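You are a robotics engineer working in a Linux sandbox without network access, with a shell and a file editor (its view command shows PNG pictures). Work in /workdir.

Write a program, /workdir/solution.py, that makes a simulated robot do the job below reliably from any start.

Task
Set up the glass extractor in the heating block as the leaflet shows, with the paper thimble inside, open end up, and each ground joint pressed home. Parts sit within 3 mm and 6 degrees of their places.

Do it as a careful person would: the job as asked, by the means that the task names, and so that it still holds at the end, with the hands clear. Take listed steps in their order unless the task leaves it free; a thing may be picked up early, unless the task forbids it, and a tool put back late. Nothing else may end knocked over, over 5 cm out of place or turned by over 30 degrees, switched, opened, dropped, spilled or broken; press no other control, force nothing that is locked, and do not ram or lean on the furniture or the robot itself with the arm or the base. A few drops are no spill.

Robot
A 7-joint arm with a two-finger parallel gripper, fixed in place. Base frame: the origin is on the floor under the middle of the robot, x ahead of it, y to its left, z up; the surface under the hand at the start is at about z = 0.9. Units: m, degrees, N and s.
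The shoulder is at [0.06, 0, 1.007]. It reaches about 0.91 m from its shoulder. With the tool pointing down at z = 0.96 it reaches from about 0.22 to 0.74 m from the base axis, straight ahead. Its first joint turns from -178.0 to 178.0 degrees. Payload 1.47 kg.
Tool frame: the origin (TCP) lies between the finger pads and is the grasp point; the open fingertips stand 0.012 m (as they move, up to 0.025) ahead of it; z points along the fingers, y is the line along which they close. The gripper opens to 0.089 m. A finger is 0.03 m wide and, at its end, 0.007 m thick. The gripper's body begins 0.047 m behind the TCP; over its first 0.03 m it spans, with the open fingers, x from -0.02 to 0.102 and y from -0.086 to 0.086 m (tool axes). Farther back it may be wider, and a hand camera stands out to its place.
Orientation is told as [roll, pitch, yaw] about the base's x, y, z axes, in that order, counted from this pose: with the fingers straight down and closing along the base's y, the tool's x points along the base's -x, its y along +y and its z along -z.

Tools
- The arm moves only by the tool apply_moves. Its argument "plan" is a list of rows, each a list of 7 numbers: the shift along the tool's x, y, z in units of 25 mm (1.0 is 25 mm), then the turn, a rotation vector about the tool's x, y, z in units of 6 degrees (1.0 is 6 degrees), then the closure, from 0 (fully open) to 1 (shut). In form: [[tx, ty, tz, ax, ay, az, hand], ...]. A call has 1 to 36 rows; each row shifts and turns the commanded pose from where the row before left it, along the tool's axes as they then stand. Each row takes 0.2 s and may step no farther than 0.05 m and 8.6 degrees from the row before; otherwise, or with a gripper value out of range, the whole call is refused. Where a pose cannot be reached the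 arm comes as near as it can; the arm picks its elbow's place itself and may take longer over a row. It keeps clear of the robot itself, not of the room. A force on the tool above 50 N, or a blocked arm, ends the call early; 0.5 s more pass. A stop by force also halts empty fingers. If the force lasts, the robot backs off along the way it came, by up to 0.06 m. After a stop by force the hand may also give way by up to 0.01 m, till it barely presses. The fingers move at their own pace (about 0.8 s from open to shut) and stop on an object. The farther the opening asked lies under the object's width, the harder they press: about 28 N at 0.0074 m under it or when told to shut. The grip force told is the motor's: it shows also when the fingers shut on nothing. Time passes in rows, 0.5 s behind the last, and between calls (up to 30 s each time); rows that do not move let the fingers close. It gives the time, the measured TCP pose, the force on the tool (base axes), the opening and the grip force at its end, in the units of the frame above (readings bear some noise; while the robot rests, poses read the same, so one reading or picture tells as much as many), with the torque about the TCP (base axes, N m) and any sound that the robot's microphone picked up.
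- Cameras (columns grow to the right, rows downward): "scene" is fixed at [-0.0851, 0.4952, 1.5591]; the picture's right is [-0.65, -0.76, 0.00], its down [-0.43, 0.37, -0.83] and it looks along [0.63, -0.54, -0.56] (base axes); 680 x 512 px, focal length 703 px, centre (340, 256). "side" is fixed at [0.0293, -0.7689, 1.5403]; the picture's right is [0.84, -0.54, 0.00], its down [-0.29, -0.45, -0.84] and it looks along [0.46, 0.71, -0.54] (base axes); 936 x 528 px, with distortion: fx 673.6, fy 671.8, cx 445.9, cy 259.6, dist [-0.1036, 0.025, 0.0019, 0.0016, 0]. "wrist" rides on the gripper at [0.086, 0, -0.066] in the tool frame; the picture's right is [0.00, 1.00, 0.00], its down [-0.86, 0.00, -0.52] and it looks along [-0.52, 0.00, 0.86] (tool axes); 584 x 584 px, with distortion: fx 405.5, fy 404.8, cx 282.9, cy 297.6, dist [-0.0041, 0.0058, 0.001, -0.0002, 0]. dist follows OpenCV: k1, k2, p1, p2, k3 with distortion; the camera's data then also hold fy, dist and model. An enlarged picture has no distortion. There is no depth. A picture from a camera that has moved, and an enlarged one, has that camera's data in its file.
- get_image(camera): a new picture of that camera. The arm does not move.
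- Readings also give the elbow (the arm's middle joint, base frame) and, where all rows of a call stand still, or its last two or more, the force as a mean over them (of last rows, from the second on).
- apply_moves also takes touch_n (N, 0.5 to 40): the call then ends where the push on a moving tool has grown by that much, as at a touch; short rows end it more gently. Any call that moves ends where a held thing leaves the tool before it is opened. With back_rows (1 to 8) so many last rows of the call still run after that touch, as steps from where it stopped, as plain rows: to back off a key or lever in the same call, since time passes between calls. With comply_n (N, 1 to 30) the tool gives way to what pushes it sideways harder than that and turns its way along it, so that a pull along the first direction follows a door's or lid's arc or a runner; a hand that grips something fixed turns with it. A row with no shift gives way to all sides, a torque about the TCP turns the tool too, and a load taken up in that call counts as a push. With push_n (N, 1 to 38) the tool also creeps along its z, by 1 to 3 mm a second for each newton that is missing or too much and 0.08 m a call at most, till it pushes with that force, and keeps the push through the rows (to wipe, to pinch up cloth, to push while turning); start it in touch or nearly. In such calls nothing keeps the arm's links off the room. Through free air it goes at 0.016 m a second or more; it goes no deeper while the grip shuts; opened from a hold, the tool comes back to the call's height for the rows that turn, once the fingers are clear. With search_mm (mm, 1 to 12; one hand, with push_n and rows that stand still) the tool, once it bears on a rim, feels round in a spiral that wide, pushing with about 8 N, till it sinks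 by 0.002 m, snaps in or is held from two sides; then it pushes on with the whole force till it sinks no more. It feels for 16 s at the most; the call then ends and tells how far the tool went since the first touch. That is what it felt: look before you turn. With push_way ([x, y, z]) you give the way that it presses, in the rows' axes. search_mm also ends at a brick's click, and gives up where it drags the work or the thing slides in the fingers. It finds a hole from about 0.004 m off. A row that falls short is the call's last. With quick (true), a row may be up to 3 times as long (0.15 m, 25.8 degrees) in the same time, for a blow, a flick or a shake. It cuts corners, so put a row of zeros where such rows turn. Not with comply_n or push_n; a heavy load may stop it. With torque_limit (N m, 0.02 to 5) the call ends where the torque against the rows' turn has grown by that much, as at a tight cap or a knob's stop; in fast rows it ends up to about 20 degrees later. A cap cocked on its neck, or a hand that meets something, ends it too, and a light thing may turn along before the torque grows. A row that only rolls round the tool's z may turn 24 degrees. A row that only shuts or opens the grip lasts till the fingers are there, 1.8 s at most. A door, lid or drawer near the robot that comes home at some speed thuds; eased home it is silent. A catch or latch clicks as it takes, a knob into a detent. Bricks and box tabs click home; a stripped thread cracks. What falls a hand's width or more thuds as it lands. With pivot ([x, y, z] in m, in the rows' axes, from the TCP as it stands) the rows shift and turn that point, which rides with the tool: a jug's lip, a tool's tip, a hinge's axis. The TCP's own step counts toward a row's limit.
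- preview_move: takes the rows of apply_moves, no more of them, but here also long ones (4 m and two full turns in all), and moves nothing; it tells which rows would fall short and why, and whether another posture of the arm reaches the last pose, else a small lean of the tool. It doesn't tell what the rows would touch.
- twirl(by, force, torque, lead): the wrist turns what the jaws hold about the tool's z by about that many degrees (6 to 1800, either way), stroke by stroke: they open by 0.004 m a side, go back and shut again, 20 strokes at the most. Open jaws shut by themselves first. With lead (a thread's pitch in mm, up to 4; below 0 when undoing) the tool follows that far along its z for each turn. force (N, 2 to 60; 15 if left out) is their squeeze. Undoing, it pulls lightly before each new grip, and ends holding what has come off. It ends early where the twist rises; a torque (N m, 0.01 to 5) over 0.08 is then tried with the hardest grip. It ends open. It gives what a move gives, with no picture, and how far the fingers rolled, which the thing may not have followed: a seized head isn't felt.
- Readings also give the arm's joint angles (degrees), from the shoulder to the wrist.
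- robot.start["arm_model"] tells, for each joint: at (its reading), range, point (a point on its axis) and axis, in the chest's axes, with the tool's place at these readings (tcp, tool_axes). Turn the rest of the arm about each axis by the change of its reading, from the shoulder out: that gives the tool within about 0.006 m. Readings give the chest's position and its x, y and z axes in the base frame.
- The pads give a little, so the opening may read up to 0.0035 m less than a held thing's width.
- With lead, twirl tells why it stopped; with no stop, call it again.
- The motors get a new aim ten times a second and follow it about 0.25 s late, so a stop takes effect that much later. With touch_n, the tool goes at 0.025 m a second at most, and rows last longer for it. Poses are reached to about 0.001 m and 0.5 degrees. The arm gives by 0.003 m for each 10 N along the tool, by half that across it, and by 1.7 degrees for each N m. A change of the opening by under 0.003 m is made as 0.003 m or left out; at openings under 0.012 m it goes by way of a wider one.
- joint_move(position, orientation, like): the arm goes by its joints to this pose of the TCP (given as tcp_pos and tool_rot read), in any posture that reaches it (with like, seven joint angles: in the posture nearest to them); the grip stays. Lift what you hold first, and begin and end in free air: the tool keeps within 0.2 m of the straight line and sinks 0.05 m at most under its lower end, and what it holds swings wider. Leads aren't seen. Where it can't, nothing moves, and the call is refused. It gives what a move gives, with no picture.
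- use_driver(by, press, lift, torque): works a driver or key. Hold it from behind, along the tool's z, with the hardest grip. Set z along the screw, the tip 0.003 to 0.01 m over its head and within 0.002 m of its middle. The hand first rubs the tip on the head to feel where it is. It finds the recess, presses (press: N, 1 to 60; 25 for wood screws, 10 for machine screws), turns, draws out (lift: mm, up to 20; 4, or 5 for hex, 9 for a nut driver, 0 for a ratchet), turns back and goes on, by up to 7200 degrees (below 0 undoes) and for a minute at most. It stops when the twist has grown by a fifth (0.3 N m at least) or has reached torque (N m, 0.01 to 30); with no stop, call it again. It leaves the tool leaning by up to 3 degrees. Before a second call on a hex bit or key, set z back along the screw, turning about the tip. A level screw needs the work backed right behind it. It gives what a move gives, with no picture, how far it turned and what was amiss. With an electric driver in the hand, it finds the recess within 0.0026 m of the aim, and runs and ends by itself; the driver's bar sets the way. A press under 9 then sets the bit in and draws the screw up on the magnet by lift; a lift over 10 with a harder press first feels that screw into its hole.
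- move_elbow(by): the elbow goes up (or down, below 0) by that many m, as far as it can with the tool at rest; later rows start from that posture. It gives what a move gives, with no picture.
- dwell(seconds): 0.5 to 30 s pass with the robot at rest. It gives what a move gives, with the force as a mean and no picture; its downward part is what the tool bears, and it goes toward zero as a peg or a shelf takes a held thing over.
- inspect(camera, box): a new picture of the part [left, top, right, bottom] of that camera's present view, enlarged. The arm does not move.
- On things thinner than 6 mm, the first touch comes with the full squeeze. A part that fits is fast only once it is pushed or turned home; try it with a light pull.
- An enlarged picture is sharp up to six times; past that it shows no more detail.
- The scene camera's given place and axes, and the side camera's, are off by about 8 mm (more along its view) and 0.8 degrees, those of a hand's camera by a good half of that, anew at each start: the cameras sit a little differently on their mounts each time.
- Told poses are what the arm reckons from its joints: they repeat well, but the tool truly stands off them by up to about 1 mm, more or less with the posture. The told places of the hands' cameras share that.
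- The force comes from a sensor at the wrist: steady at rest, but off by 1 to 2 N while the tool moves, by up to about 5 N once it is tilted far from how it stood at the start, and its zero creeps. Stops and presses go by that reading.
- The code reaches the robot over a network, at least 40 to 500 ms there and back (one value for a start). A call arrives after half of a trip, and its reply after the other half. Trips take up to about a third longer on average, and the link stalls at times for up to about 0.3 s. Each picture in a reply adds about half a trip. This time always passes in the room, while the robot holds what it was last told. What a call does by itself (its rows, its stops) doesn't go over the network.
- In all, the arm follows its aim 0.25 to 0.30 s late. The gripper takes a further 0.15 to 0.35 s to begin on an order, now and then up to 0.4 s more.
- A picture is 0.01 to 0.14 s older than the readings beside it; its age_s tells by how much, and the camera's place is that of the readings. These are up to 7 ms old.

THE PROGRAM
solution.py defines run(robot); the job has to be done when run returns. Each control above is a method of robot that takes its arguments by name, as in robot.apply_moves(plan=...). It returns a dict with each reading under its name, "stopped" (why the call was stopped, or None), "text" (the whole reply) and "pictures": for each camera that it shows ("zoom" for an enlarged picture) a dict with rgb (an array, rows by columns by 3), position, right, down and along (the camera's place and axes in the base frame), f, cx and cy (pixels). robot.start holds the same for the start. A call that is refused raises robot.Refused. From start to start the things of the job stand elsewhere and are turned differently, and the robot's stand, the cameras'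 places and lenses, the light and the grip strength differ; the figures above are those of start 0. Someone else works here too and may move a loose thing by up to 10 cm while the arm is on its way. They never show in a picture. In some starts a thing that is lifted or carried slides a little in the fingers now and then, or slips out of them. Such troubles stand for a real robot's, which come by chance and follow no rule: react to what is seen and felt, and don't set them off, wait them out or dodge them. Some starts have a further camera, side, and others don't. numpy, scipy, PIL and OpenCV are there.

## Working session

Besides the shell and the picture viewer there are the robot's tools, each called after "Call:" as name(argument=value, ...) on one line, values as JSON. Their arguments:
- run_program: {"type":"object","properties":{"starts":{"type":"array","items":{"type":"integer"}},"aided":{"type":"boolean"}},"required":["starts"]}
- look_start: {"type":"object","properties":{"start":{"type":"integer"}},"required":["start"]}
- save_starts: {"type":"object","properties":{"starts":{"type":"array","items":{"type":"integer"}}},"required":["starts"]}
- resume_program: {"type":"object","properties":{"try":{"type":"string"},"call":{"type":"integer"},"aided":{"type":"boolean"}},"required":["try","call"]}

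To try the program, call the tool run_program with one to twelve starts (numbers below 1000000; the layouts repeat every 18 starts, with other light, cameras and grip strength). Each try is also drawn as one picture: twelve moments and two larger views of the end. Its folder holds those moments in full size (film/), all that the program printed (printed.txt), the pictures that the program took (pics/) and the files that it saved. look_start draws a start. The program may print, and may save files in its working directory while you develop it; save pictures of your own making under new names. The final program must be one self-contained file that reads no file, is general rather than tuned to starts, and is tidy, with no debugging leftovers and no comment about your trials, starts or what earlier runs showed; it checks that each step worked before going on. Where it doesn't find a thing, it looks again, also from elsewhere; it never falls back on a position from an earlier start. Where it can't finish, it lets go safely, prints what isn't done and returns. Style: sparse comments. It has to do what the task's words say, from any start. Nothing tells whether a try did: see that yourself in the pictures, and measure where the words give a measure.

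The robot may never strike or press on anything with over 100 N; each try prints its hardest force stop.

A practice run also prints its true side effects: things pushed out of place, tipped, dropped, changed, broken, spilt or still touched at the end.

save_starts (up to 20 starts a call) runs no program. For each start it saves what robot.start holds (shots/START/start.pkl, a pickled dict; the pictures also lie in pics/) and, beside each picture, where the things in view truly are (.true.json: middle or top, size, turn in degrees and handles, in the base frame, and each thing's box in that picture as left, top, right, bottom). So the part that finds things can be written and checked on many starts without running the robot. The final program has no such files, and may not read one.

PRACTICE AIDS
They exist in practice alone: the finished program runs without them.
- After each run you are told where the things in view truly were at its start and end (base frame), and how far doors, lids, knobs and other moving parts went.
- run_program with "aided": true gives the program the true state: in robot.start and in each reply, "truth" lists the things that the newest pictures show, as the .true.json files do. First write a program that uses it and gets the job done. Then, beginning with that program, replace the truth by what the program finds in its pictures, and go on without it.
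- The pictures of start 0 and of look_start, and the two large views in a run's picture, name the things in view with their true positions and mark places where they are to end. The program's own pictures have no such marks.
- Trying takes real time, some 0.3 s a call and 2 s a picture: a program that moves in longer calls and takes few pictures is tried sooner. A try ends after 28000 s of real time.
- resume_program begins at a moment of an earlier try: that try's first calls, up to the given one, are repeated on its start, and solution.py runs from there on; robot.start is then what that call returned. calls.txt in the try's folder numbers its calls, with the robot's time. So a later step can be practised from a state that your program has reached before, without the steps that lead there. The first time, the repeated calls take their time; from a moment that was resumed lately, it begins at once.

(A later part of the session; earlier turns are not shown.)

```bash
cd /workdir; cat src/c_vision.py
```

```text
class View:
    """A picture with its camera; doubt is how far (m) the camera may truly be from where it is thought."""

    def __init__(self, picture, mount_error=np.eye(4), table_colour=None, hidden=(), doubt=0.0004):
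        self.rgb = picture['rgb']
        self.told = frame(picture['position'], picture['along'], picture['right'])
        self.camera = self.told @ mount_error
        self.f, self.centre, self.doubt = picture['f'], np.array([picture['cx'], picture['cy']]) - 0.5, doubt
        self.size = np.array(self.rgb.shape[1::-1])
        self.packed = cv2.GaussianBlur(self.rgb.astype(np.uint16) * 256, (0, 0), 0.8)
        self.noise = max(float(np.median(np.abs(self.gradients()[0][::2, ::2]))) * 1.5, 0.25)
        self.table_colour = np.median(self.logarithm()[::2, ::2], (0, 1)) if table_colour is None else table_colour
        self.hidden = list(hidden)
        self.cover_only([])

    def logarithm(self):
        return np.log(self.packed / np.float32(256) + 3)

    def gradients(self):
        return [cv2.Sobel(self.packed, cv2.CV_32F, *way, scale=1 / 2048) for way in ((1, 0), (0, 1))]

    def sample(self, pixels):
        return cv2.remap(self.packed, pixels.astype(np.float32), None, cv2.INTER_LINEAR,
                         borderMode=cv2.BORDER_REPLICATE) / np.float32(256)

    def project(self, points):
        p = local(self.camera, points)
        return self.f * p[..., :2] / np.maximum(p[..., 2:], 0.02) + self.centre

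    def scale(self, point):
        return self.f / max(local(self.camera, point)[2], 0.05)

    def shows(self, points):
        u, v = np.round(self.project(points)).astype(int).T
        inside = (u >= 0) & (v >= 0) & (u < self.size[0]) & (v < self.size[1])
        return inside & (self.covered[np.clip(v, 0, self.size[1] - 1), np.clip(u, 0, self.size[0] - 1)] == 0)

    def cover_only(self, outlines):
        """Leaves the robot and what each of these sets of points spans out of account."""
        self.covered, self.cache = np.zeros(self.rgb.shape[:2], np.uint8), {}
        for points in self.hidden + outlines:
            points = points[local(self.camera, points)[:, 2] > 0.02]
            if len(points) > 2:
                hull = cv2.convexHull(np.clip(self.project(points), -9999, 9999).astype(np.int32))
                cv2.fillConvexPoly(self.covered, hull, 1)
                cv2.polylines(self.covered, [hull], True, 1, 7)

    def colour(self, name):
        r, g, b = np.moveaxis(self.logarithm() - np.float32(self.table_colour), -1, 0)
        red, blue = r - g, b - g
        tests = {'wood': (red - 0.1, -blue - 0.15, 0.7 - red),
                 'red': ((red - 0.45) / 2,),
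                 'blue': ((blue - red - 0.5) / 3, (b + 1.3) / 3),
                 'teal': ((-red - 0.06) * 1.5, blue + 0.25, 0.7 - g),
                 'green': (-red - 0.07, (-blue - 0.1) / 2),
                 'white': (blue - 0.05,),
                 'dark': ((np.median(r[::4, ::4]) - r - 0.9) / 3,)}
        return np.clip(np.min(tests[name], 0) / 0.1, 0, 1)

    def sharp_edges(self):
        """Directions of sharp edges as doubled angles, of a length up to 1; soft shadows give none."""
        if 'sharp' not in self.cache:
            gx, gy = (g - cv2.GaussianBlur(g, (0, 0), 2) for g in self.gradients())
            xx, yy, xy = (cv2.GaussianBlur((a * b).mean(2), (0, 0), 1.2) for a, b in ((gx, gx), (gy, gy), (gx, gy)))
            power = xx + yy
            usual = np.median(power if self.covered.all() else power[self.covered == 0]) + 0.02
            nearby = cv2.dilate(power, np.ones((7, 7)))
            way = np.dstack([xx - yy, 2 * xy]) / (power + 4 * usual + 0.2 * nearby)[..., None]
            self.cache['sharp'] = np.rint(120 * way * (self.covered == 0)[..., None]).astype(np.int8)
        return self.cache['sharp'] * PERCENT

    def field(self, kind, blur):
        """Edge directions, glints or a colour, spread over so many pixels: in per cent, with a border of zeros."""
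        blur = 1.4 ** round(np.log(max(blur, 0.7)) / np.log(1.4))
        if self.cache.get(kind, [None])[0] != blur:
            if kind in ('edges', 'glints'):
                way = self.sharp_edges()
                size = np.hypot(way[..., :1], way[..., 1:])
            if kind == 'edges':
                spread = cv2.GaussianBlur(np.dstack([way * size, size ** 2]), (0, 0), blur)
                out = spread[..., :2] / (spread[..., 2:] + 0.12)
            elif kind == 'glints':
                out = np.clip(cv2.GaussianBlur(size, (0, 0), 4 + blur) * 4 - 0.6, 0, 1)
            else:
                out = np.minimum(cv2.GaussianBlur(self.colour(kind) * (self.covered == 0), (0, 0), blur + 1) * 1.5, 1)
            out = np.rint(100 * np.dstack([out, self.covered == 0])).astype(np.int8)
            self.cache[kind] = blur, np.pad(out, ((1, 1), (1, 1), (0, 0)))
        return self.cache[kind][1]

    def pick(self, field, p):
        depth = np.maximum(p[..., 2], 0.02)
        u, v = (np.clip(p[..., k] / depth * self.f + (self.centre[k] + 1.5), 0, self.size[k] + 1).astype(np.int32)
                for k in (0, 1))
        return field.reshape(-1, field.shape[2]).take(v * field.shape[1] + u, 0) * PERCENT

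    def evidence(self, shape, poses, blur, every=1):
        """How well the picture bears out each pose (about -0.2 to 0.8), and the share of the thing in sight."""
        seen_from = (np.linalg.inv(self.camera) @ poses).astype(np.float32)
        eye = -np.einsum('nji,nj->ni', seen_from[:, :3, :3], seen_from[:, :3, 3])
        points, tangents, weight = shape.outline(eye, every)
        p, t = placed(seen_from, points), tangents @ seen_from[:, :3, :3].transpose(0, 2, 1)
        du, dv = (t[..., k] * p[..., 2] - t[..., 2] * p[..., k] for k in (0, 1))
        found = self.pick(self.field('edges', blur), p)
        match = ((dv * dv - du * du) * found[..., 0] - 2 * du * dv * found[..., 1]) / (du * du + dv * dv + 1e-14)
        score = (weight * (match - 0.2) * found[..., 2]).sum(1) / (shape.usual_weight / every)
        weight = np.maximum(weight, 0)
        for colour, spots, share, either in shape.spots:
            tint = self.pick(self.field(colour, blur), placed(seen_from, spots.astype(np.float32)))
            tint = tint.reshape(len(poses), -1, either, 2).max(2)
            score += share * ((tint[..., 0] - 0.3 * (share > 0)) * tint[..., 1]).mean(1)
        return score, (weight * found[..., 2]).sum(1) / (weight.sum(1) + 1e-9)

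    def best_evidence(self, shape, T):
        """The evidence for a pose, granted that the camera may be off by a little."""
        shifts = np.c_[(*grid(*[np.linspace(-MM, MM, 9)] * 2),)] @ self.camera[:3, :2].T
        return self.evidence(shape, shifted(T, shifts), 0.5 * MM * self.scale(middle(shape, T)))[0].max()

    def offsets(self, shape, T, width):
        """Outline points, the way in which each can be measured, how far off the edge lies there, and how surely."""
        points, tangents, weight = (a[0] for a in shape.outline(local(T, self.camera[None, :3, 3])))
        points, tangents = placed(T, points), tangents @ T[:3, :3].T
        keep = (weight > 0) & self.shows(points)
        if keep.sum() < 4:
            return np.zeros((0, 3)), np.zeros((0, 3)), np.zeros(0), np.zeros(0)
        points, tangents, weight = points[keep], tangents[keep], weight[keep]
        scale = self.scale(points.mean(0))
        at = self.project(points)
        along = unit(self.project(points + 1e-4 * tangents) - at)
        across = along[:, ::-1] * [-1, 1]
        sigma = max(width * scale, 1.0)
        steps = np.linspace(-2.5, 2.5, 2 * int(2.5 * sigma + 3) + 1) * sigma
        strip = np.linspace(-1, 1, 5) * np.clip(0.0015 * scale, 2, 7)
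        where = at[:, None, None] + steps[:, None, None] * across[:, None, None] + strip[:, None] * along[:, None, None]
        where = where.reshape(len(at), -1, 2)
        slopes = [(self.sample(where + d[:, None]) - self.sample(where - d[:, None])) / 2 for d in (across, along)]
        over, beside = ((slope.reshape(len(at), len(steps), 5, 3).mean(2) ** 2).mean(2) for slope in slopes)
        power = np.maximum(over - 3 * beside, 0)
        strength = power / (power + 3 * self.noise ** 2 + 0.25 * power.max(1, keepdims=True))
        pull = strength ** 2 * np.exp(-0.5 * (steps / sigma) ** 2)
        total = pull.sum(1) * (steps[1] - steps[0])
        offset = pull @ steps / (pull.sum(1) + 1e-9)
        gradient = np.stack([((self.project(points + 1e-4 * e) - at) * across).sum(1) for e in np.eye(3)], 1) / 1e-4
        return points, gradient / scale, offset / scale, weight * total / (total + 0.25)


class Camera:
    def __init__(self, robot, name):
        self.robot, self.name = robot, name
        self.lens = View(robot.start['pictures'][name])
        self.barrel = robot.start['pictures'][name].get('dist', [0])[0]
        self.error, self.table_colour = np.eye(4), None

    def picture(self, at, half, hidden):
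        """The part of the camera's view round a pixel, enlarged."""
        half = np.clip(half, self.lens.size / 12, self.lens.size / 2)
        at = np.clip(at, half, self.lens.size - half)
        time.sleep(0.15)
        box = [int(side) for side in (*(at - half), *(at + half))]
        zoom = self.robot.inspect(camera=self.name, box=box)['pictures']['zoom']
        return View(zoom, self.error, self.table_colour, hidden, 0.0006 if self.name == 'wrist' else 0.001)

    def picture_of(self, centre, span, hidden):
        self.lens.camera = self.lens.told @ self.error
        off = self.lens.project(centre) - self.lens.centre
        at = self.lens.centre + off * (1 + self.barrel * min(off @ off / self.lens.f ** 2, 1))
        return self.picture(at, span * self.lens.scale(centre) * self.lens.size / self.lens.size.min(), hidden)


def support(shape, poses, views, tolerance, every=1):
    """Mean evidence over the views that show the thing."""
    score, seen = np.zeros((2, len(poses)))
    centres = middle(shape, poses)
    for view in views:
        slack = 0.5 * shape.span * view.scale(centres.mean(0))
        inside = np.flatnonzero((np.abs(view.project(centres) - view.size / 2) < view.size / 2 + slack).all(1))
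        for batch in np.array_split(inside, len(inside) // 600 + 1) if len(inside) else ():
            evidence, share = view.evidence(shape, poses[batch], tolerance * view.scale(centres[inside].mean(0)), every)
            score[batch] += evidence
            seen[batch] += share
    return score / np.maximum(seen, 0.85) ** 0.8 * min(len(views), 2) ** -0.2


def middle(shape, T):
    return placed(T, shape.middle)[..., 0, :]


def best_apart(shape, poses, scores, count, apart):
    marks = np.c_[middle(shape, poses), 0.03 * poses[:, :3, 2], 0.015 * poses[:, :3, 0] * (not isinstance(shape, Part))]
    order, chosen = np.argsort(-scores)[:count * 60], []
    while len(order) and len(chosen) < count:
        chosen.append(order[0])
        order = order[np.linalg.norm(marks[order] - marks[order[0]], axis=1) > apart]
    return poses[chosen], scores[chosen]


def climb(shape, poses, views, tolerances, tries=60, ways=None):
    """Random hill climbing from each pose."""
    ways = [liberty(shape, T) if ways is None else ways for T in poses]
    for tolerance in tolerances:
        twists = np.array([RANDOM.normal(size=(tries, len(w))) @ w for w in ways]) * tolerance / MM
        twists *= np.r_[0, RANDOM.uniform(0.2, 1.2, tries - 1)][:, None]
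        trials = twisted(np.repeat(poses, tries, 0), twists.reshape(-1, 6), np.repeat(middle(shape, poses), tries, 0))
        scores = support(shape, trials, views, tolerance).reshape(-1, tries)
        poses = trials.reshape(-1, tries, 4, 4)[np.arange(len(poses)), scores.argmax(1)]
    return poses, scores.max(1)


Fit = namedtuple('Fit', 'poses scores views mount')


def fit(things, views, widths=(2, 1.4, 1, 0.7, 0.5, 0.5), mount=None, height_doubt=0.0):
    """Least squares on the edges of (shape, pose, freedom) triples.

    With mount, the camera's mounting error is fitted too, and with height_doubt a common height of the things.
    """
    ends = np.cumsum([0] + [len(ways) for _, _, ways in things])
    common = ends[-1] + 3 * len(views)
    x = np.zeros(common + 7)
    mount_doubt = np.array([0.007] * 3 + [0.012] * 3)
    cameras, views = [view.camera for view in views], [copy.copy(view) for view in views]

    def poses():
        return [shifted(twisted(T, x[a:b] @ ways, middle(shape, T)), UP * x[-1] * height_doubt)
                for (shape, T, ways), a, b in zip(things, ends, ends[1:])]

    def correction():
        return twisted(np.eye(4), x[common:-1] * mount_doubt, 0)

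    for width in np.repeat(widths, 2) * MM:
        normal, right = np.eye(len(x)), -x
        for k, view in enumerate(views):
            own = slice(ends[-1] + 3 * k, ends[-1] + 3 * k + 3)
            view.camera = shifted(cameras[k] @ correction(), x[own] * view.doubt)
            for (shape, _, ways), T, a, b in zip(things, poses(), ends, ends[1:]):
                points, way, offset, weight = view.offsets(shape, T, width)
                rows = np.zeros((len(points), len(x)))
                rows[:, a:b] = np.c_[way, np.cross(points - middle(shape, T), way)] @ ways.T
                rows[:, own] = -way * view.doubt
                if mount is not None:
                    seen = way @ view.camera[:3, :3]
                    rows[:, common:-1] = -np.c_[seen, np.cross(local(view.camera, points), seen)] * mount_doubt
                    rows[:, -1] = way[:, 2] * height_doubt
                weight = weight / (1 + (offset / width) ** 2) / (width + 0.0003) ** 2
                normal, right = normal + rows.T @ (rows * weight[:, None]), right + rows.T @ (weight * offset)
        x = x + np.linalg.solve(normal, right)
    scores = [support(shape, T[None], views, 0.5 * MM)[0] for (shape, _, _), T in zip(things, poses())]
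    return Fit(poses(), scores, views, None if mount is None else mount @ correction())
```

```bash
cd /workdir; cat src/f_find.py
```

```text
Sighting = namedtuple('Sighting', 'sureness pose views')
SURE_SCORES = {BLOCK: 0.3, HOLDER: 0.5, FLASK: 0.22, BODY: 0.25, THIMBLE: 0.33, CONDENSER: 0.4, TUBE: 0.29}
# Guesses per square metre, and how far (mm) one may be off to be still of use.
SEARCHES = {BLOCK: (2e4, 6), HOLDER: (1e5, 7), LEAFLET: (1e5, 8), BODY: (5e5, 3), CONDENSER: (2e5, 4)}


def upright(T):
    return T[..., 2, 2] > 0.98


def liberty(shape, T):
    """Ways in which a thing that rests so may be off, scaled to about 1 mm."""
    if not isinstance(shape, Part):
        return freedom(np.eye(3)[:2] * MM, [UP * 1.3 * MM / shape.span])
    axis = T[:3, 2]
    if T[2, 2] > 0.9999:
        return freedom(np.eye(3)[:2] * MM)
    across = unit(np.cross(axis, UP))
    return freedom([1.5 * MM * axis, MM * across, 0.25 * MM * UP], [0.025 * np.cross(axis, across), 0.008 * across])


def standing(spots):
    return frame(spots, UP, heading(RANDOM.uniform(0, 2 * np.pi, len(spots))))


def lying(part, spots, pitch=0.0):
    """Poses with random turns whose middle is one radius above each spot."""
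    turn, roll = RANDOM.uniform(0, 2 * np.pi, (2, len(spots)))
    axis = heading(turn) * np.cos(pitch + 0 * turn)[:, None] + np.outer(np.sin(pitch + 0 * turn), UP)
    side = Rotation.from_rotvec(axis * roll[:, None]).apply(heading(turn + np.pi / 2))
    return frame(spots + UP * (part.radius - MM) - axis * part.length / 2, axis, side)


def rolled(poses, count):
    return (poses[:, None] @ frame(0.0, UP, heading(circle(count)))).reshape(-1, 4, 4)


def search(shape, poses, views, tolerance, count=4):
    """The best few of many guesses, each improved, with their scores."""
    poses, _ = best_apart(shape, poses, support(shape, poses, views, tolerance, 3), 40 * count, 2 * tolerance)
    poses, scores = climb(shape, poses, views, tolerance * np.array([0.9, 0.6]), 30)
    poses, _ = best_apart(shape, poses, scores, 4 * count, 2 * tolerance)
    if shape.rods:
        ends = twisted(poses, np.c_[0 * poses[:, :3, 3], np.pi * poses[:, :3, 0]], middle(shape, poses))
        poses = climb(shape, np.vstack([poses, ends[ends[:, 2, 2] > -0.9]]), views, tolerance * np.array([0.9, 0.6]))[0]
    poses, scores = climb(shape, poses, views, tolerance * np.array([0.6, 0.45, 0.35, 0.3]))
    return best_apart(shape, poses, scores, count, 2 * tolerance)


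def best_roll(part, T, views):
    """The pose turned about its axis so that the part's rods are where the pictures show them."""
    poses = rolled(T[None], 720)
    scores = support(part.pointer if upright(T) else part.arms, poses, views, 0.5 * MM)
    scores = sum(np.roll(scores, k) for k in range(-2, 3)) / 5
    return poses[scores.argmax()], scores.max()


def label_turn(T, views):
    """The block's turn as told by the dark label on its wall, and how plainly that label is seen."""
    out = heading(circle(720))
    wall = T[:3, 3] + BLOCK.radius * out + np.arange(14.5, 41)[:, None, None] * MM * UP
    dark, seen = np.zeros((2, len(out)))
    for view in views:
        grey = np.log(view.sample(view.project(wall)).mean(2) + 3)
        contrast = np.minimum(grey[:3].mean(0), grey[-3:].mean(0)) - np.percentile(grey[6:21], 20, axis=0)
        facing = (unit(view.camera[:3, 3] - wall[13]) * out).sum(1)
        weight = np.maximum(facing - 0.12, 0) * view.shows(wall[0]) * view.shows(wall[-1])
        dark, seen = dark + weight * (np.clip(contrast / 0.5, 0, 1) - 0.5), seen + weight
    window = (np.arange(len(out))[:, None] + np.arange(-48, 49)) % len(out)
    match = (dark / (seen + 0.02))[window].mean(1)
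    best = match.argmax()
    return azimuth(out[best]) + np.pi / 2, 2 * match[best]


class Finder(Worker):
    """Finds the things and keeps their poses up to date."""

    def spots(self, centres, reach, density):
        low, high = np.min(centres, 0) - reach, np.max(centres, 0) + reach
        spots = RANDOM.uniform(low, high, (int(density * np.prod((high - low)[:2])), 3))
        spots[:, 2] = self.bench.level
        return spots[np.abs(np.hypot(spots[:, 0], spots[:, 1]) - 0.58) < 0.32]

    def seat(self, part):
        base, height, _ = SEATS[part]
        return shifted(frame(self.bench.poses[base][:3, 3], UP, self.bench.poses[BLOCK][:3, 0]), UP * height)

    def hole(self, part):
        return self.bench.poses[HOLDER] @ frame(HOLES[part])

    def resting(self, part, poses):
        """Those poses in which the part sinks into nothing and is borne on both sides of its middle."""
        gaps = self.bench.gaps(placed(poses, part.spine[:, :3]), PARTS) - part.spine[:, 3]
        lower, upper, least = gaps[:, :6].min(1), gaps[:, 5:].min(1), gaps.min(1)
        borne = (np.maximum(lower, upper) < 0.008) | (poses[:, 2, 2] == 0) & (least < 0.003)
        return poses[np.where(upright(poses), upper > -0.006, (least > -0.008) & borne)]

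    def guesses(self, shape, spots, anyhow):
        """Poses in which a thing may rest at these spots: its usual ones, or all."""
        if shape is LEAFLET:
            return frame(spots, UP, heading(azimuth(spots) - np.pi / 2 + RANDOM.uniform(-0.8, 0.8, len(spots))))
        if shape not in PARTS:
            return standing(spots)
        poses = [lying(shape, spots) if shape.rods else standing(spots)]
        if anyhow:
            gaps = self.bench.gaps(spots + UP * 0.04, PARTS)
            near = np.repeat(spots[gaps < 0.035], 4, 0)
            leaning = lying(shape, near, RANDOM.uniform(-1.1, 1.1, len(near)))
            raised = np.abs(leaning[:, 2, 2]) * (shape.length / 2 - 0.4 * shape.radius)
            leaning[:, 2, 3] += raised - RANDOM.uniform(0, 0.01, len(near))
            on_top = lying(shape, spots[gaps < 0.01] + UP * 2 * HOLDER.HALF[2])
            poses += [leaning, on_top, standing(spots[::8]) if shape.rods else lying(shape, spots)]
        poses = [self.resting(shape, kind) for kind in poses]
        places = [self.hole(shape)] if shape in HOLES else []
        places += [self.seat(shape)] if SEATS[shape][0] in self.bench.poses else []
        for T in places:
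            if np.linalg.norm((spots - T[:3, 3])[:, :2], axis=1).min() < 0.02:
                poses.append(standing(T[:3, 3] + RANDOM.normal(size=(200, 3)) * [0.002, 0.002, 0]))
        return np.vstack(poses)

    def candidates(self, shape, views, anyhow=False):
        density, tolerance = SEARCHES.get(shape, (1e5, 3))
        bare = [shape, BODY] + ([BLOCK, HOLDER] if anyhow or shape is TUBE else [])
        for view in views:
            view.cover_only([placed(T, other.skin) for other, T in self.bench.poses.items() if other not in bare])
        spots = self.spots([view.camera[:3, 3] for view in views], 0.3, density)
        batches = (self.guesses(shape, batch, anyhow) for batch in np.array_split(spots, len(spots) // 20000 + 1))
        poses = np.vstack([batch[np.argsort(-support(shape, batch, views, tolerance * MM, 3))[:1500]]
                           for batch in batches])
        poses, scores = search(shape, poses, views, tolerance * MM, 6)
        if shape is HOLDER:
            poses, scores = climb(shape, rolled(poses, 2), views, np.array([4, 3, 2]) * MM)
        return best_apart(shape, poses, scores, 4, 0.065 if shape.rods else 0.02)

    def gauge(self, shape, T, views):
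        """The pose near T that these close pictures show best, and how well."""
        if shape not in PARTS:
            poses = climb(shape, T[None], views, np.array([6, 4, 3, 2]) * MM)[0]
        else:
            near = climb(shape, np.tile(T, (30, 1, 1)), views, [3 * MM], 2)[0]
            spots = self.spots([middle(shape, T)], 0.025, 5e6 if shape.rods and not upright(T) else 2e6)
            poses = search(shape, np.vstack([near, self.guesses(shape, spots, T[2, 2] ** 2 > 0.01)]), views, 3 * MM)[0]
        results = []
        for pose in poses:
            thing = shape, pose, 3 * liberty(shape, pose)
            (pose,), (score,), aligned, _ = fit([thing], views, (1.4, 1, 0.7, 0.5, 0.5))
            pose, rods = best_roll(shape, pose, aligned) if shape.rods else (pose, 0)
            # Straight lines pass for the walls of a lying body, but not for its side tubes.
            proof = min(score, 0.7 * rods) if shape is BODY and not upright(pose) else score
            results.append((score + 0.4 * rods, pose, proof))
        return max(results, key=lambda result: result[0])[1:]

    def examine(self, shape, T):
        """Looks closely for a thing near T; a sureness of 1 leaves no doubt that it is there."""
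        for _ in range(3):
            if shape is THIMBLE and T[2, 3] > self.bench.level + 0.08:
                dips = [90]
            else:
                dips = [52, 52, 52, 88] if upright(T) and shape.rods else [52, 52] if shape is TUBE else [65, 65]
            self.bench.poses[shape] = T
            views = self.close_ups(shape, T, dips)
            del self.bench.poses[shape]
            if not views:
                break
            found, score = self.gauge(shape, T, views)
            self.note('confirm', shape, found, score)
            moved, T = np.linalg.norm(middle(shape, found) - middle(shape, T)), found
            if moved < 0.02:
                return Sighting(score / SURE_SCORES[shape], T, views)
            if score < 0.6 * SURE_SCORES[shape]:
                break
        return Sighting(0.0, T, [])

    def hunt(self, shape, views):
        for anyhow in (False, True):
            poses, scores = self.candidates(shape, views, anyhow)
            self.note('candidate', shape, poses[0], scores[0])
            yield from poses[scores > 0.1]

    def leads(self, shape):
        """Where a thing may be: first where it was last seen or put, then all over the bench."""
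        yield from [T for other, T in self.bench.ghosts if other is shape]
        for sweep in range(3):
            yield from self.hunt(shape, self.overview(sweep))

    def locate(self, shape):
        self.set_opening(OPEN)
        if shape in self.bench.poses:
            self.bench.ghosts.insert(0, (shape, self.bench.poses.pop(shape)))
        best = Sighting(0.0, None, [])
        for T in self.leads(shape):
            best = max(best, self.examine(shape, T), key=lambda sighting: sighting.sureness)
            if best.sureness >= 1:
                break
        if best.sureness < 0.7:
            raise Trouble(f'the {shape.name} is nowhere to be seen')
        self.bench.poses[shape] = best.pose
        self.bench.ghosts = [ghost for ghost in self.bench.ghosts if ghost[0] is not shape]
        if shape is BLOCK:
            self.read_label(best.views)

    def calibrate(self, shapes, views, widths):
        things = [(shape, self.bench.poses[shape], 10 * liberty(shape, self.bench.poses[shape])) for shape in shapes]
        found = fit(things, views, widths, self.wrist.error, 0.002)
        self.wrist.error, self.bench.level = found.mount, found.poses[0][2, 3]
        self.bench.poses.update(zip(shapes, found.poses))
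        for view in views:
            view.camera = view.told @ found.mount

    def align(self, camera):
        """Finds how a fixed camera truly stands, from the large things, and tells whether that worked."""
        things = [(shape, self.bench.poses[shape], np.zeros((0, 6))) for shape in (BLOCK, HOLDER, LEAFLET)]
        spots = self.spots([middle(shape, T) for shape, T, _ in things], 0.1, 1e4)
        u, v = camera.lens.project(spots[camera.lens.shows(spots)]).astype(int).T
        camera.table_colour = np.median(camera.lens.logarithm()[v, u], 0)
        views = [self.picture_from(camera, middle(shape, T), 0.8 * shape.span + 0.04) for shape, T, _ in things]
        shifts = np.c_[(*grid(*[np.arange(-42, 43, 2) * MM] * 2),)] @ camera.lens.told[:3, :2].T
        scores = sum(support(shape, shifted(T, shifts), [view], 3 * MM) for (shape, T, _), view in zip(things, views))
        for view in views:
            view.camera, view.doubt = shifted(view.camera, -shifts[scores.argmax()]), 0.0
        rough = np.linalg.inv(views[0].told) @ views[0].camera
        _, scores, _, camera.error = fit(things, views, (5, 4, 3, 2, 1.4, 1, 0.7, 0.7), rough)
        self.note('align', BLOCK, self.bench.poses[BLOCK], camera.name, *scores, camera.error[:3, 3] * 1000, np.degrees(turn_between(np.eye(4), camera.error)))
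        return np.median(scores) > 0.3

    def read_label(self, views):
        T = self.bench.poses[BLOCK]
        for dip in (35, 45, None):
            turn, plain = label_turn(T, views)
            if plain > 0.6:
                self.bench.poses[BLOCK] = frame(T[:3, 3], UP, heading(turn))
                return
            if dip:
                views = views + self.close_ups(BLOCK, T, [dip] * 4)
        raise Trouble('the label on the block cannot be read')

    def first_look(self):
        """Finds everything roughly, and how the hand camera sits on its mount."""
        self.bench.poses, self.bench.ghosts = {}, []
        for sweep in range(3):
            views = self.overview(sweep)
            self.wrist.table_colour = np.median([view.table_colour for view in views], 0)
            for view in views:
                view.table_colour = self.wrist.table_colour
            for shape in (BLOCK, HOLDER, LEAFLET):
                poses, scores = self.candidates(shape, views)
                self.note('survey', shape, poses[0], scores[0])
                if scores[0] > 0.25:
                    self.bench.poses[shape] = poses[0]
            if len(self.bench.poses) == 3:
                break
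        else:
            raise Trouble('the block, the holder or the leaflet is nowhere to be seen')
        for view in views:
            view.cover_only([])
        self.calibrate([BLOCK, HOLDER, LEAFLET], views, (6, 4, 3, 2, 1.4, 1))
        self.bench.poses[TUBE] = self.hole(TUBE)
        for part in (CONDENSER, FLASK, THIMBLE, BODY):
            poses, scores = self.candidates(part, views)
            self.note('survey', part, poses[0], scores[0])
            self.bench.poses[part] = poses[0]
        for view in views:
            view.cover_only([])
        close = self.close_ups(BLOCK, self.bench.poses[BLOCK], [52] * 4)
        self.calibrate([BLOCK, HOLDER], views + close, (3, 2, 1.4, 1, 0.7, 0.5, 0.5))
        self.read_label(close)
        self.note('calibrated', BLOCK, self.bench.poses[BLOCK], 0)

    def survey(self):
        self.first_look()
        for shape in (HOLDER, BODY, CONDENSER, THIMBLE, TUBE):
            self.locate(shape)
        self.park()
        cameras = [Camera(self.robot, name) for name in self.robot.start['pictures'] if name != 'wrist']
        self.fixed = [camera for camera in cameras if self.align(camera)]
```

```bash
cd /workdir; cat src/d_arm.py src/e_robot.py
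```

```text
class Arm:
    """The arm's joints; postures and poses come in batches."""

    def __init__(self, start):
        model = start['arm_model']
        chest = np.array(start['chest axes'])
        self.points = np.array(model['point']) @ chest + start['chest position']
        self.axes = unit(np.array(model['axis']) @ chest)
        to_zero = self.links(-np.radians([model['at']]))
        self.points, self.axes = (a[0] for a in self.joints(to_zero))
        self.tool = to_zero[0, 6] @ tool_pose(start)
        self.low, self.high = np.radians(model['range']).T + [[0.1], [-0.1]]
        # A straight elbow or wrist is singular, and near that a joint move may end in quite another posture.
        self.low[[1, 3, 5]] = np.radians([-60, 44, 22])

    def links(self, q):
        cross = np.cross(np.eye(3), self.axes[:, None])
        turn = np.eye(3) + np.sin(q)[..., None, None] * cross + (1 - np.cos(q))[..., None, None] * (cross @ cross)
        links = np.tile(np.eye(4), (len(q), 7, 1, 1))
        links[..., :3, :3] = turn
        links[..., :3, 3] = self.points - np.einsum('njab,jb->nja', turn, self.points)
        for j in range(1, 7):
            links[:, j] = links[:, j - 1] @ links[:, j]
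        return links

    def joints(self, links):
        points, axes = (np.einsum('njab,jb->nja', links[..., :3, :3], each) for each in (self.points, self.axes))
        return points + links[..., :3, 3], axes

    def tool_at(self, q):
        return self.links(q)[:, 6] @ self.tool

    def solve(self, goals, q, steps=25):
        """The postures next to q that give these tool poses, and whether they do."""
        q, miss = np.clip(q, self.low, self.high), np.ones(len(q))
        busy = np.arange(len(q))
        for _ in range(steps):
            links = self.links(q[busy])
            (points, axes), now = self.joints(links), links[:, 6] @ self.tool
            turn = np.einsum('nab,nb->na', now[:, :3, :3], turn_between(now, goals[busy]))
            error = np.c_[goals[busy, :3, 3] - now[:, :3, 3], 0.3 * turn]
            miss[busy] = np.linalg.norm(error, axis=1)
            jacobian = np.concatenate([np.cross(axes, now[:, None, :3, 3] - points), 0.3 * axes], 2)
            ease = np.tile([1, 1, 0.6, 1, 1, 1, 1], (len(busy), 1))
            for _ in range(2):
                eased = jacobian * ease[..., None]
                damped = eased.transpose(0, 2, 1) @ eased + 3e-4 * np.eye(6)
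                step = ease * (eased @ np.linalg.solve(damped, error[..., None]))[..., 0]
                ease = ease * np.where(step > 0, q[busy] < self.high, q[busy] > self.low)
            step *= 0.4 / np.maximum(np.abs(step).max(1, keepdims=True), 0.4)
            q[busy] = np.clip(q[busy] + step, self.low, self.high)
            busy = busy[miss[busy] > 0.0005]
            if not len(busy):
                break
        return q, miss < 0.001

    def postures(self, goals):
        """Postures for these tool poses, each with the index of its pose."""
        wrist = goals[:, :3, 3] - 0.25 * goals[:, :3, 2] - self.points[0]
        index = np.flatnonzero(np.linalg.norm(wrist, axis=1) < 0.73)
        if not len(index):
            return np.zeros((0, 7)), index
        wrist = wrist[index]
        bend = np.arccos(np.clip(np.linalg.norm(wrist, axis=1) / 0.66, 0, 0.95))
        q = np.zeros((len(index), 7))
        q[:, 0], q[:, 1], q[:, 3] = azimuth(wrist), np.arccos(unit(wrist)[:, 2]) - bend - 0.2, 0.4 + 2 * bend
        basis = frame(0.0, self.axes[4], np.cross(self.axes[5], self.axes[4]))[:3, :3]
        rest = self.links(q)[:, 3, :3, :3].transpose(0, 2, 1) @ goals[index, :3, :3] @ self.tool[:3, :3].T
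        q[:, 4:] = Rotation.from_matrix(basis.T @ rest @ basis).as_euler('ZYZ')
        q, found = self.solve(goals[index], q)
        return q[found], index[found]

    def strain(self, q):
        """Grows as a posture gets awkward."""
        room = np.minimum(q - self.low, self.high - q)
        return 0.4 * np.abs(q[:, 2]) + 0.15 * q[:, 4] ** 2 + 2.5 * np.maximum(0.3 - room, 0).sum(1)

    def bulk(self, q):
        """Tool poses, spheres round the forearm and the wrist, and the rods that the hand has to keep clear of."""
        links = self.links(q)
        points, axes = self.joints(links)
        shoulder, elbow, wrist = points[:, 0], points[:, 3], points[:, 4]
        centres = ([wrist - back * axes[:, 4] for back in np.linspace(0.06, 0.34, 6)]
                   + [elbow, points[:, 6], wrist + 0.04 * axes[:, 5], wrist - 0.04 * axes[:, 5]])
        rods = [(shoulder - 0.3 * UP, shoulder, 0.1), (shoulder, elbow, 0.08), (centres[5], wrist, 0.05)]
        return links[:, 6] @ self.tool, np.stack(centres, 1), rods


def tips_ahead(opening):
    return np.sqrt(0.055 ** 2 - (opening / 2 - 0.009) ** 2) - 0.030


FINGER = np.array([(x, y, 0, 0) for x, y in zip(*grid(np.linspace(-15, 15, 5), [0, 7]))]
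                  + [(x, 0, -back, 0) for x, back in zip(*grid([-15, 15], [7, 14, 21, 28, 36, 45]))]
                  + [(x, r, -back, r)
                     for back, r, count in ((5, 5, 4), (13, 7, 3), (23, 8.5, 3), (35, 10, 2), (52, 15, 1))
                     for x in np.linspace(r - 15, 15 - r, count)]) * MM
FINGER_OUTLINE = np.array([(x, y, z) for x in (-15, 16)
                           for y, z in ((-0.3, 0.5), (7, 0.5), (13, -12), (25, -55), (0, -55))]) * MM
PALM = np.array([(0, -25, -88, 24), (0, 0, -88, 24), (0, 25, -88, 24), (0, 0, -122, 46), (0, 0, -160, 52),
                 (0, 0, -205, 56), (-45, 0, -130, 36), (92, 0, -77, 28), (72, 0, -102, 18), (55, 0, -122, 18)]) * MM


def hand(opening):
    """Spheres (x, y, z, radius) that fill the hand, in the tool frame: one finger, the other, then the rest."""
    half = opening / 2
    finger = np.vstack([FINGER + [0, half, tips_ahead(opening), 0], (0, half + 0.024, -0.06, 0.02),
                        (0, half / 2 + 0.032, -0.085, 0.022), (0, half / 2 + 0.016, -0.05, 0.008)])
    return np.vstack([finger, finger * [1, -1, 1, 1], PALM])


def loaded(part, in_hand, width):
    return np.vstack([hand(width), np.c_[placed(in_hand, part.skin), np.zeros(len(part.skin))]])


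class Bench:
    """Where the things are thought to be, and (as ghosts) where a lost one may be as well."""
    REACH = 0.86

    def __init__(self, arm, level, poses):
        self.arm, self.level, self.poses, self.ghosts = arm, level, poses, []

    def gaps(self, points, without=()):
        """Distances to the nearest thing, exact up to some centimetres."""
        height = points[..., 2] - self.level
        gap = np.minimum(height, np.maximum(self.REACH - np.hypot(points[..., 0], points[..., 1]), height - 0.45))
        for shape, T in [*self.poses.items(), *self.ghosts]:
            if shape not in without:
                near = ((points - middle(shape, T)) ** 2).sum(-1) < (shape.span + 0.08) ** 2
                gap[near] = np.minimum(gap[near], shape.distance(local(T, points[near])))
        return gap

    def room(self, poses, spheres, without=()):
        return (self.gaps(placed(poses, spheres[..., :3]), without) - spheres[..., 3]).min(-1)

    def arm_room(self, q):
        tool, centres, rods = self.arm.bulk(q)
        spheres = hand(OPEN)
        spheres = spheres[(spheres[:, 3] > 0.006) & (spheres[:, 2] > -0.14)]
        own = [(rod_gap(placed(tool, spheres[:, :3]), a[:, None], b[:, None]) - spheres[:, 3]).min(1) - radius
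               for a, b, radius in rods]
        return np.min([self.gaps(centres).min(1) - 0.065, *own], 0)

    def route(self, start, goal, load, carried=None):
        """Postures to pass so that the load's spheres touch nothing, and a carried axis leans no more than it must."""
        ends = np.array([start, goal])
        rise = np.r_[np.linspace(0, 0.25, 11), RANDOM.uniform(0, 0.3, 69)]
        spread = 0.002 * np.maximum(np.arange(80) - 10, 0)
        shift = (RANDOM.normal(size=(80, 2, 3)) * spread[:, None, None]).clip(-0.25, 0.25)
        tools = self.arm.tool_at(ends)
        height = tools[:, 2, 3]
        shift[..., 2] = np.maximum(shift[..., 2] + height.min() + rise[:, None] * 1.5 - height, 0)
        vias = self.arm.solve(shifted(tools, shift).reshape(-1, 4, 4), np.tile(ends, (80, 1)), 12)[0].reshape(80, 2, 7)
        vias[0] = ends
        for via in vias:
            corners = np.vstack([start, via, goal])
            corners = corners[np.r_[True, np.abs(np.diff(corners, axis=0)).max(1) > 0.02]]
            corners = np.vstack([corners[:max(len(corners) - 1, 1)], goal])
            path = subdivided(corners, 0.03)
            tools = self.arm.tool_at(path)
            room = np.minimum(self.room(tools, load), self.arm_room(path) + 0.015)
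            gone = np.linalg.norm(tools[:, None, :3, 3] - tools[[0, -1], :3, 3], axis=2)
            need = np.minimum((room[[0, -1]] - 0.002 + 0.15 * gone).min(1), 0.018)
            lean = np.zeros(2) if carried is None else np.arccos(np.clip(tools[:, 2, :3] @ carried, -1, 1))
            if (room >= need).all() and lean.max() < lean[[0, -1]].max() * 1.3 + 0.3:
                return corners
        return None


def subdivided(corners, step):
    legs = [np.linspace(a, b, int(np.abs((b - a) / step).max()) + 2)[1:] for a, b in zip(corners, corners[1:])]
    return np.vstack([corners[0], *legs])

STRIDES = np.array([0.9, 0.6, 0.9, 0.7, 1.1, 0.9, 2.2])


class Worker:
    """Moves the arm among the known things and takes pictures."""

    def __init__(self, robot):
        self.robot, self.reading = robot, robot.start
        self.arm = Arm(robot.start)
        self.bench = Bench(self.arm, 0.9, {})
        self.wrist, self.fixed = Camera(robot, 'wrist'), []
        self.mount = np.linalg.inv(self.tool) @ self.wrist.lens.told
        self.opening, self.held, self.in_hand, self.held_width = OPEN, None, None, 0.0
        self.snaps, self.ends = 0, []

    @property
    def tool(self):
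        return tool_pose(self.reading)

    @property
    def posture(self):
        return np.radians(self.reading['joint angles'])

    def load(self):
        return loaded(self.held, self.in_hand, self.held_width) if self.held else hand(self.opening)

    def call(self, control, **arguments):
        self.reading = getattr(self.robot, control)(**arguments)
        heard = self.reading['text'].partition('heard:')[2].partition('\n')[0]
        self.snaps = max(self.snaps + heard.count('snap') - heard.count('pop'), 0)
        narrower = self.reading['grip_width'] < self.held_width - 0.003
        if self.held and (narrower or 'left the tool' in self.reading['text']):
            part, self.held = self.held, None
            self.call('dwell', seconds=1.5)
            if self.reading['grip_width'] > 0.008 and self.reading['grip_force'] > 4:
                self.held, self.held_width = part, self.reading['grip_width']
                raise Trouble(f'the {part.name} slid in the fingers')
            last = self.tool @ self.in_hand
            self.bench.ghosts += [(part, T) for T in self.ends if np.linalg.norm((T - last)[:2, 3]) < 0.06]
            raise Trouble(f'the {part.name} slipped out of the fingers')
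        return self.reading

    def rows(self, plan, **options):
        closure = 1 - self.opening / OPEN
        return self.call('apply_moves', plan=[[*map(float, row), float(closure)] for row in plan], **options)

    def set_opening(self, opening):
        if opening != self.opening:
            self.opening = opening
            self.rows(np.zeros((3, 6)))
        return self.reading['grip_width']

    def slide(self, goal, step=0.02, **options):
        """Moves the tool in a straight line and tells whether it got there."""
        start = self.tool
        shift, turn = local(start, goal[:3, 3]), turn_between(start, goal)
        count = int(min(max(np.linalg.norm(shift) / step, np.linalg.norm(turn) / 0.1), 35)) + 1
        shifts = Rotation.from_rotvec(np.outer(np.arange(count), turn / count)).inv().apply(shift / count)
        self.rows(np.c_[shifts / 0.025, np.tile(np.degrees(turn) / 6 / count, (count, 1))], **options)
        return np.linalg.norm(self.tool[:3, 3] - goal[:3, 3]) < 0.0025

    def travel(self, goal, posture):
        """Goes to a tool pose round everything that is known, and tells whether it got there."""
        for stride in (1, 0.35):
            path = self.bench.route(self.posture, posture, self.load(), self.in_hand[:3, 2] if self.held else None)
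            if path is None:
                return False
            path = subdivided(path, stride * STRIDES)[1:]
            with suppress(self.robot.Refused):
                if all(self.swing(T, q) for q, T in zip(path, [*self.arm.tool_at(path)[:-1], goal])):
                    return True
        return False

    def swing(self, goal, posture):
        self.call('joint_move', position=goal[:3, 3].tolist(), orientation=tool_angles(goal),
                  like=np.degrees(posture).tolist())
        if self.reading['stopped']:
            raise Trouble('the arm was stopped on its way')
        return np.abs(self.posture - posture).max() < 0.5

    def fingers(self):
        outline = FINGER_OUTLINE + [0, self.reading['grip_width'] / 2, tips_ahead(self.reading['grip_width'])]
        return [placed(self.tool, outline * [1, side, 1]) for side in (1, -1)]

    def picture_of(self, centre, span):
        self.wrist.lens.told = self.tool @ self.mount
        return self.wrist.picture_of(centre, span, self.fingers())

    def picture_from(self, camera, centre, span):
        """A picture by a fixed camera, without what the arm hides in it."""
        _, centres, rods = self.arm.bulk(self.posture[None])
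        spheres = hand(self.reading['grip_width'])
        spheres = spheres[spheres[:, 3] > 0.012]
        spheres = np.vstack([np.c_[placed(self.tool, spheres[:, :3]), spheres[:, 3]],
                             np.c_[centres[0], np.full(len(centres[0]), 0.055)],
                             *(np.c_[np.linspace(a[0], b[0], 8), np.full(8, 0.07)] for a, b, _ in rods[:2])])
        eye = camera.lens.told
        spheres = spheres[local(eye, spheres[:, :3])[:, 2] < local(eye, centre)[2] + 0.02]
        ring = heading(circle(10)) @ eye[:3, :3].T
        return camera.picture_of(centre, span, self.fingers() + [s[:3] + s[3] * ring for s in spheres])

    def tiles(self):
        size = self.wrist.lens.size
        return [self.wrist.picture(size * at, size / 4, self.fingers()) for at in product((0.25, 0.75), repeat=2)]

    def go_to_see(self, cameras, costs):
        """Takes the hand camera to the handiest of these poses and gives its index, or None."""
        goals = cameras @ np.linalg.inv(self.mount)
        free = np.flatnonzero(np.isfinite(costs))
        free = free[(self.bench.room(goals[free], self.load()) > 0.02) & (goals[free, 2, 3] > self.bench.level + 0.11)]
        q, index = self.arm.postures(goals[free])
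        index = free[index]
        if len(q):
            costs = costs[index] + self.arm.strain(q) + 0.25 * np.abs(q - self.posture) @ [1, 1, 1, 1, 0.8, 0.8, 0.4]
            costs[self.bench.arm_room(q) < 0.005] = np.inf
            for k in np.argsort(costs)[:8]:
                if np.isfinite(costs[k]) and self.travel(goals[index[k]], q[k]):
                    return index[k]
        return None

    def close_ups(self, shape, T, dips, margin=0.025):
        """Pictures of a thing from several sides, looking down by about so many degrees."""
        centre, span = middle(shape, T), shape.span + margin
        way, down, roll, distance = grid(circle(12), np.radians([25, 40, 52, 64, 76, 88]), circle(4),
                                         0.11 + span * np.array([1.1, 1.6]))
        sight = heading(way) * np.cos(down)[:, None] - np.outer(np.sin(down), UP)
        right = Rotation.from_rotvec(sight * roll[:, None]).apply(heading(way + np.pi / 2))
        cameras = frame(centre - sight * distance[:, None], sight, right)
        marks = placed(T, shape.middle * [[0.4], [1], [2]])
        rays = marks[:, None] - sight[:, None, None] * np.linspace(0.01, 0.2, 14)[:, None]
        others = [s for s in self.bench.poses if s is shape or self.bench.poses[s][2, 3] < T[2, 3] - 0.005 and s.glass]
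        hidden = (self.bench.gaps(rays, others).min(2) < 0.004).sum(1)
        costs = 1.5 * hidden + 4 * distance
        views = []
        for dip in dips:
            k = self.go_to_see(cameras, costs + np.abs(np.degrees(down) - dip) / (20 if dip < 90 else 4))
            if k is None:
                break
            views.append(self.picture_of(centre, span))
            costs = costs + np.maximum(55 - np.degrees(np.arccos(np.clip(sight @ sight[k], -1, 1))), 0) ** 2 / 400
        return views

    def park(self):
        """Lifts the hand well clear of everything."""
        way, out, high = grid(azimuth(self.tool[:3, 3]) + np.radians([0, -20, 20]), [0.36, 0.42], [0.36, 0.42])
        places = heading(way) * out[:, None] + np.outer(self.bench.level + high, UP)
        self.go_to_see(frame(places, -UP, -heading(way)) @ self.mount, -20 * high)

    def overview(self, sweep=0):
        """Pictures from straight above, in an arc round the place that the scene camera looks at."""
        scene = View(self.robot.start['pictures']['scene']).camera
        shoulder = self.arm.points[0] * [1, 1, 0]
        ahead = azimuth(scene[:3, 3] + scene[:3, 2] * (self.bench.level - scene[2, 3]) / scene[2, 2] - shoulder)
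        ways = ahead + np.radians([-52, -26, 0, 26, 52] if sweep % 2 else [-36, -12, 12, 36])
        out, high, roll = grid(np.array([0.53, 0.5, 0.46, 0.4]), [0.43, 0.47, 0.51], np.radians([-90, -75, -105]))
        costs = 20 * (high + np.abs(out - (0.53, 0.46, 0.4)[sweep])) + np.abs(roll + np.pi / 2)
        views = []
        for way in ways if self.posture[0] < ahead else ways[::-1]:
            places = shoulder + np.outer(out, heading(way)) + np.outer(self.bench.level + high, UP)
            self.go_to_see(frame(places, -UP, heading(way + roll)), costs)
            views += self.tiles()
        return views
```

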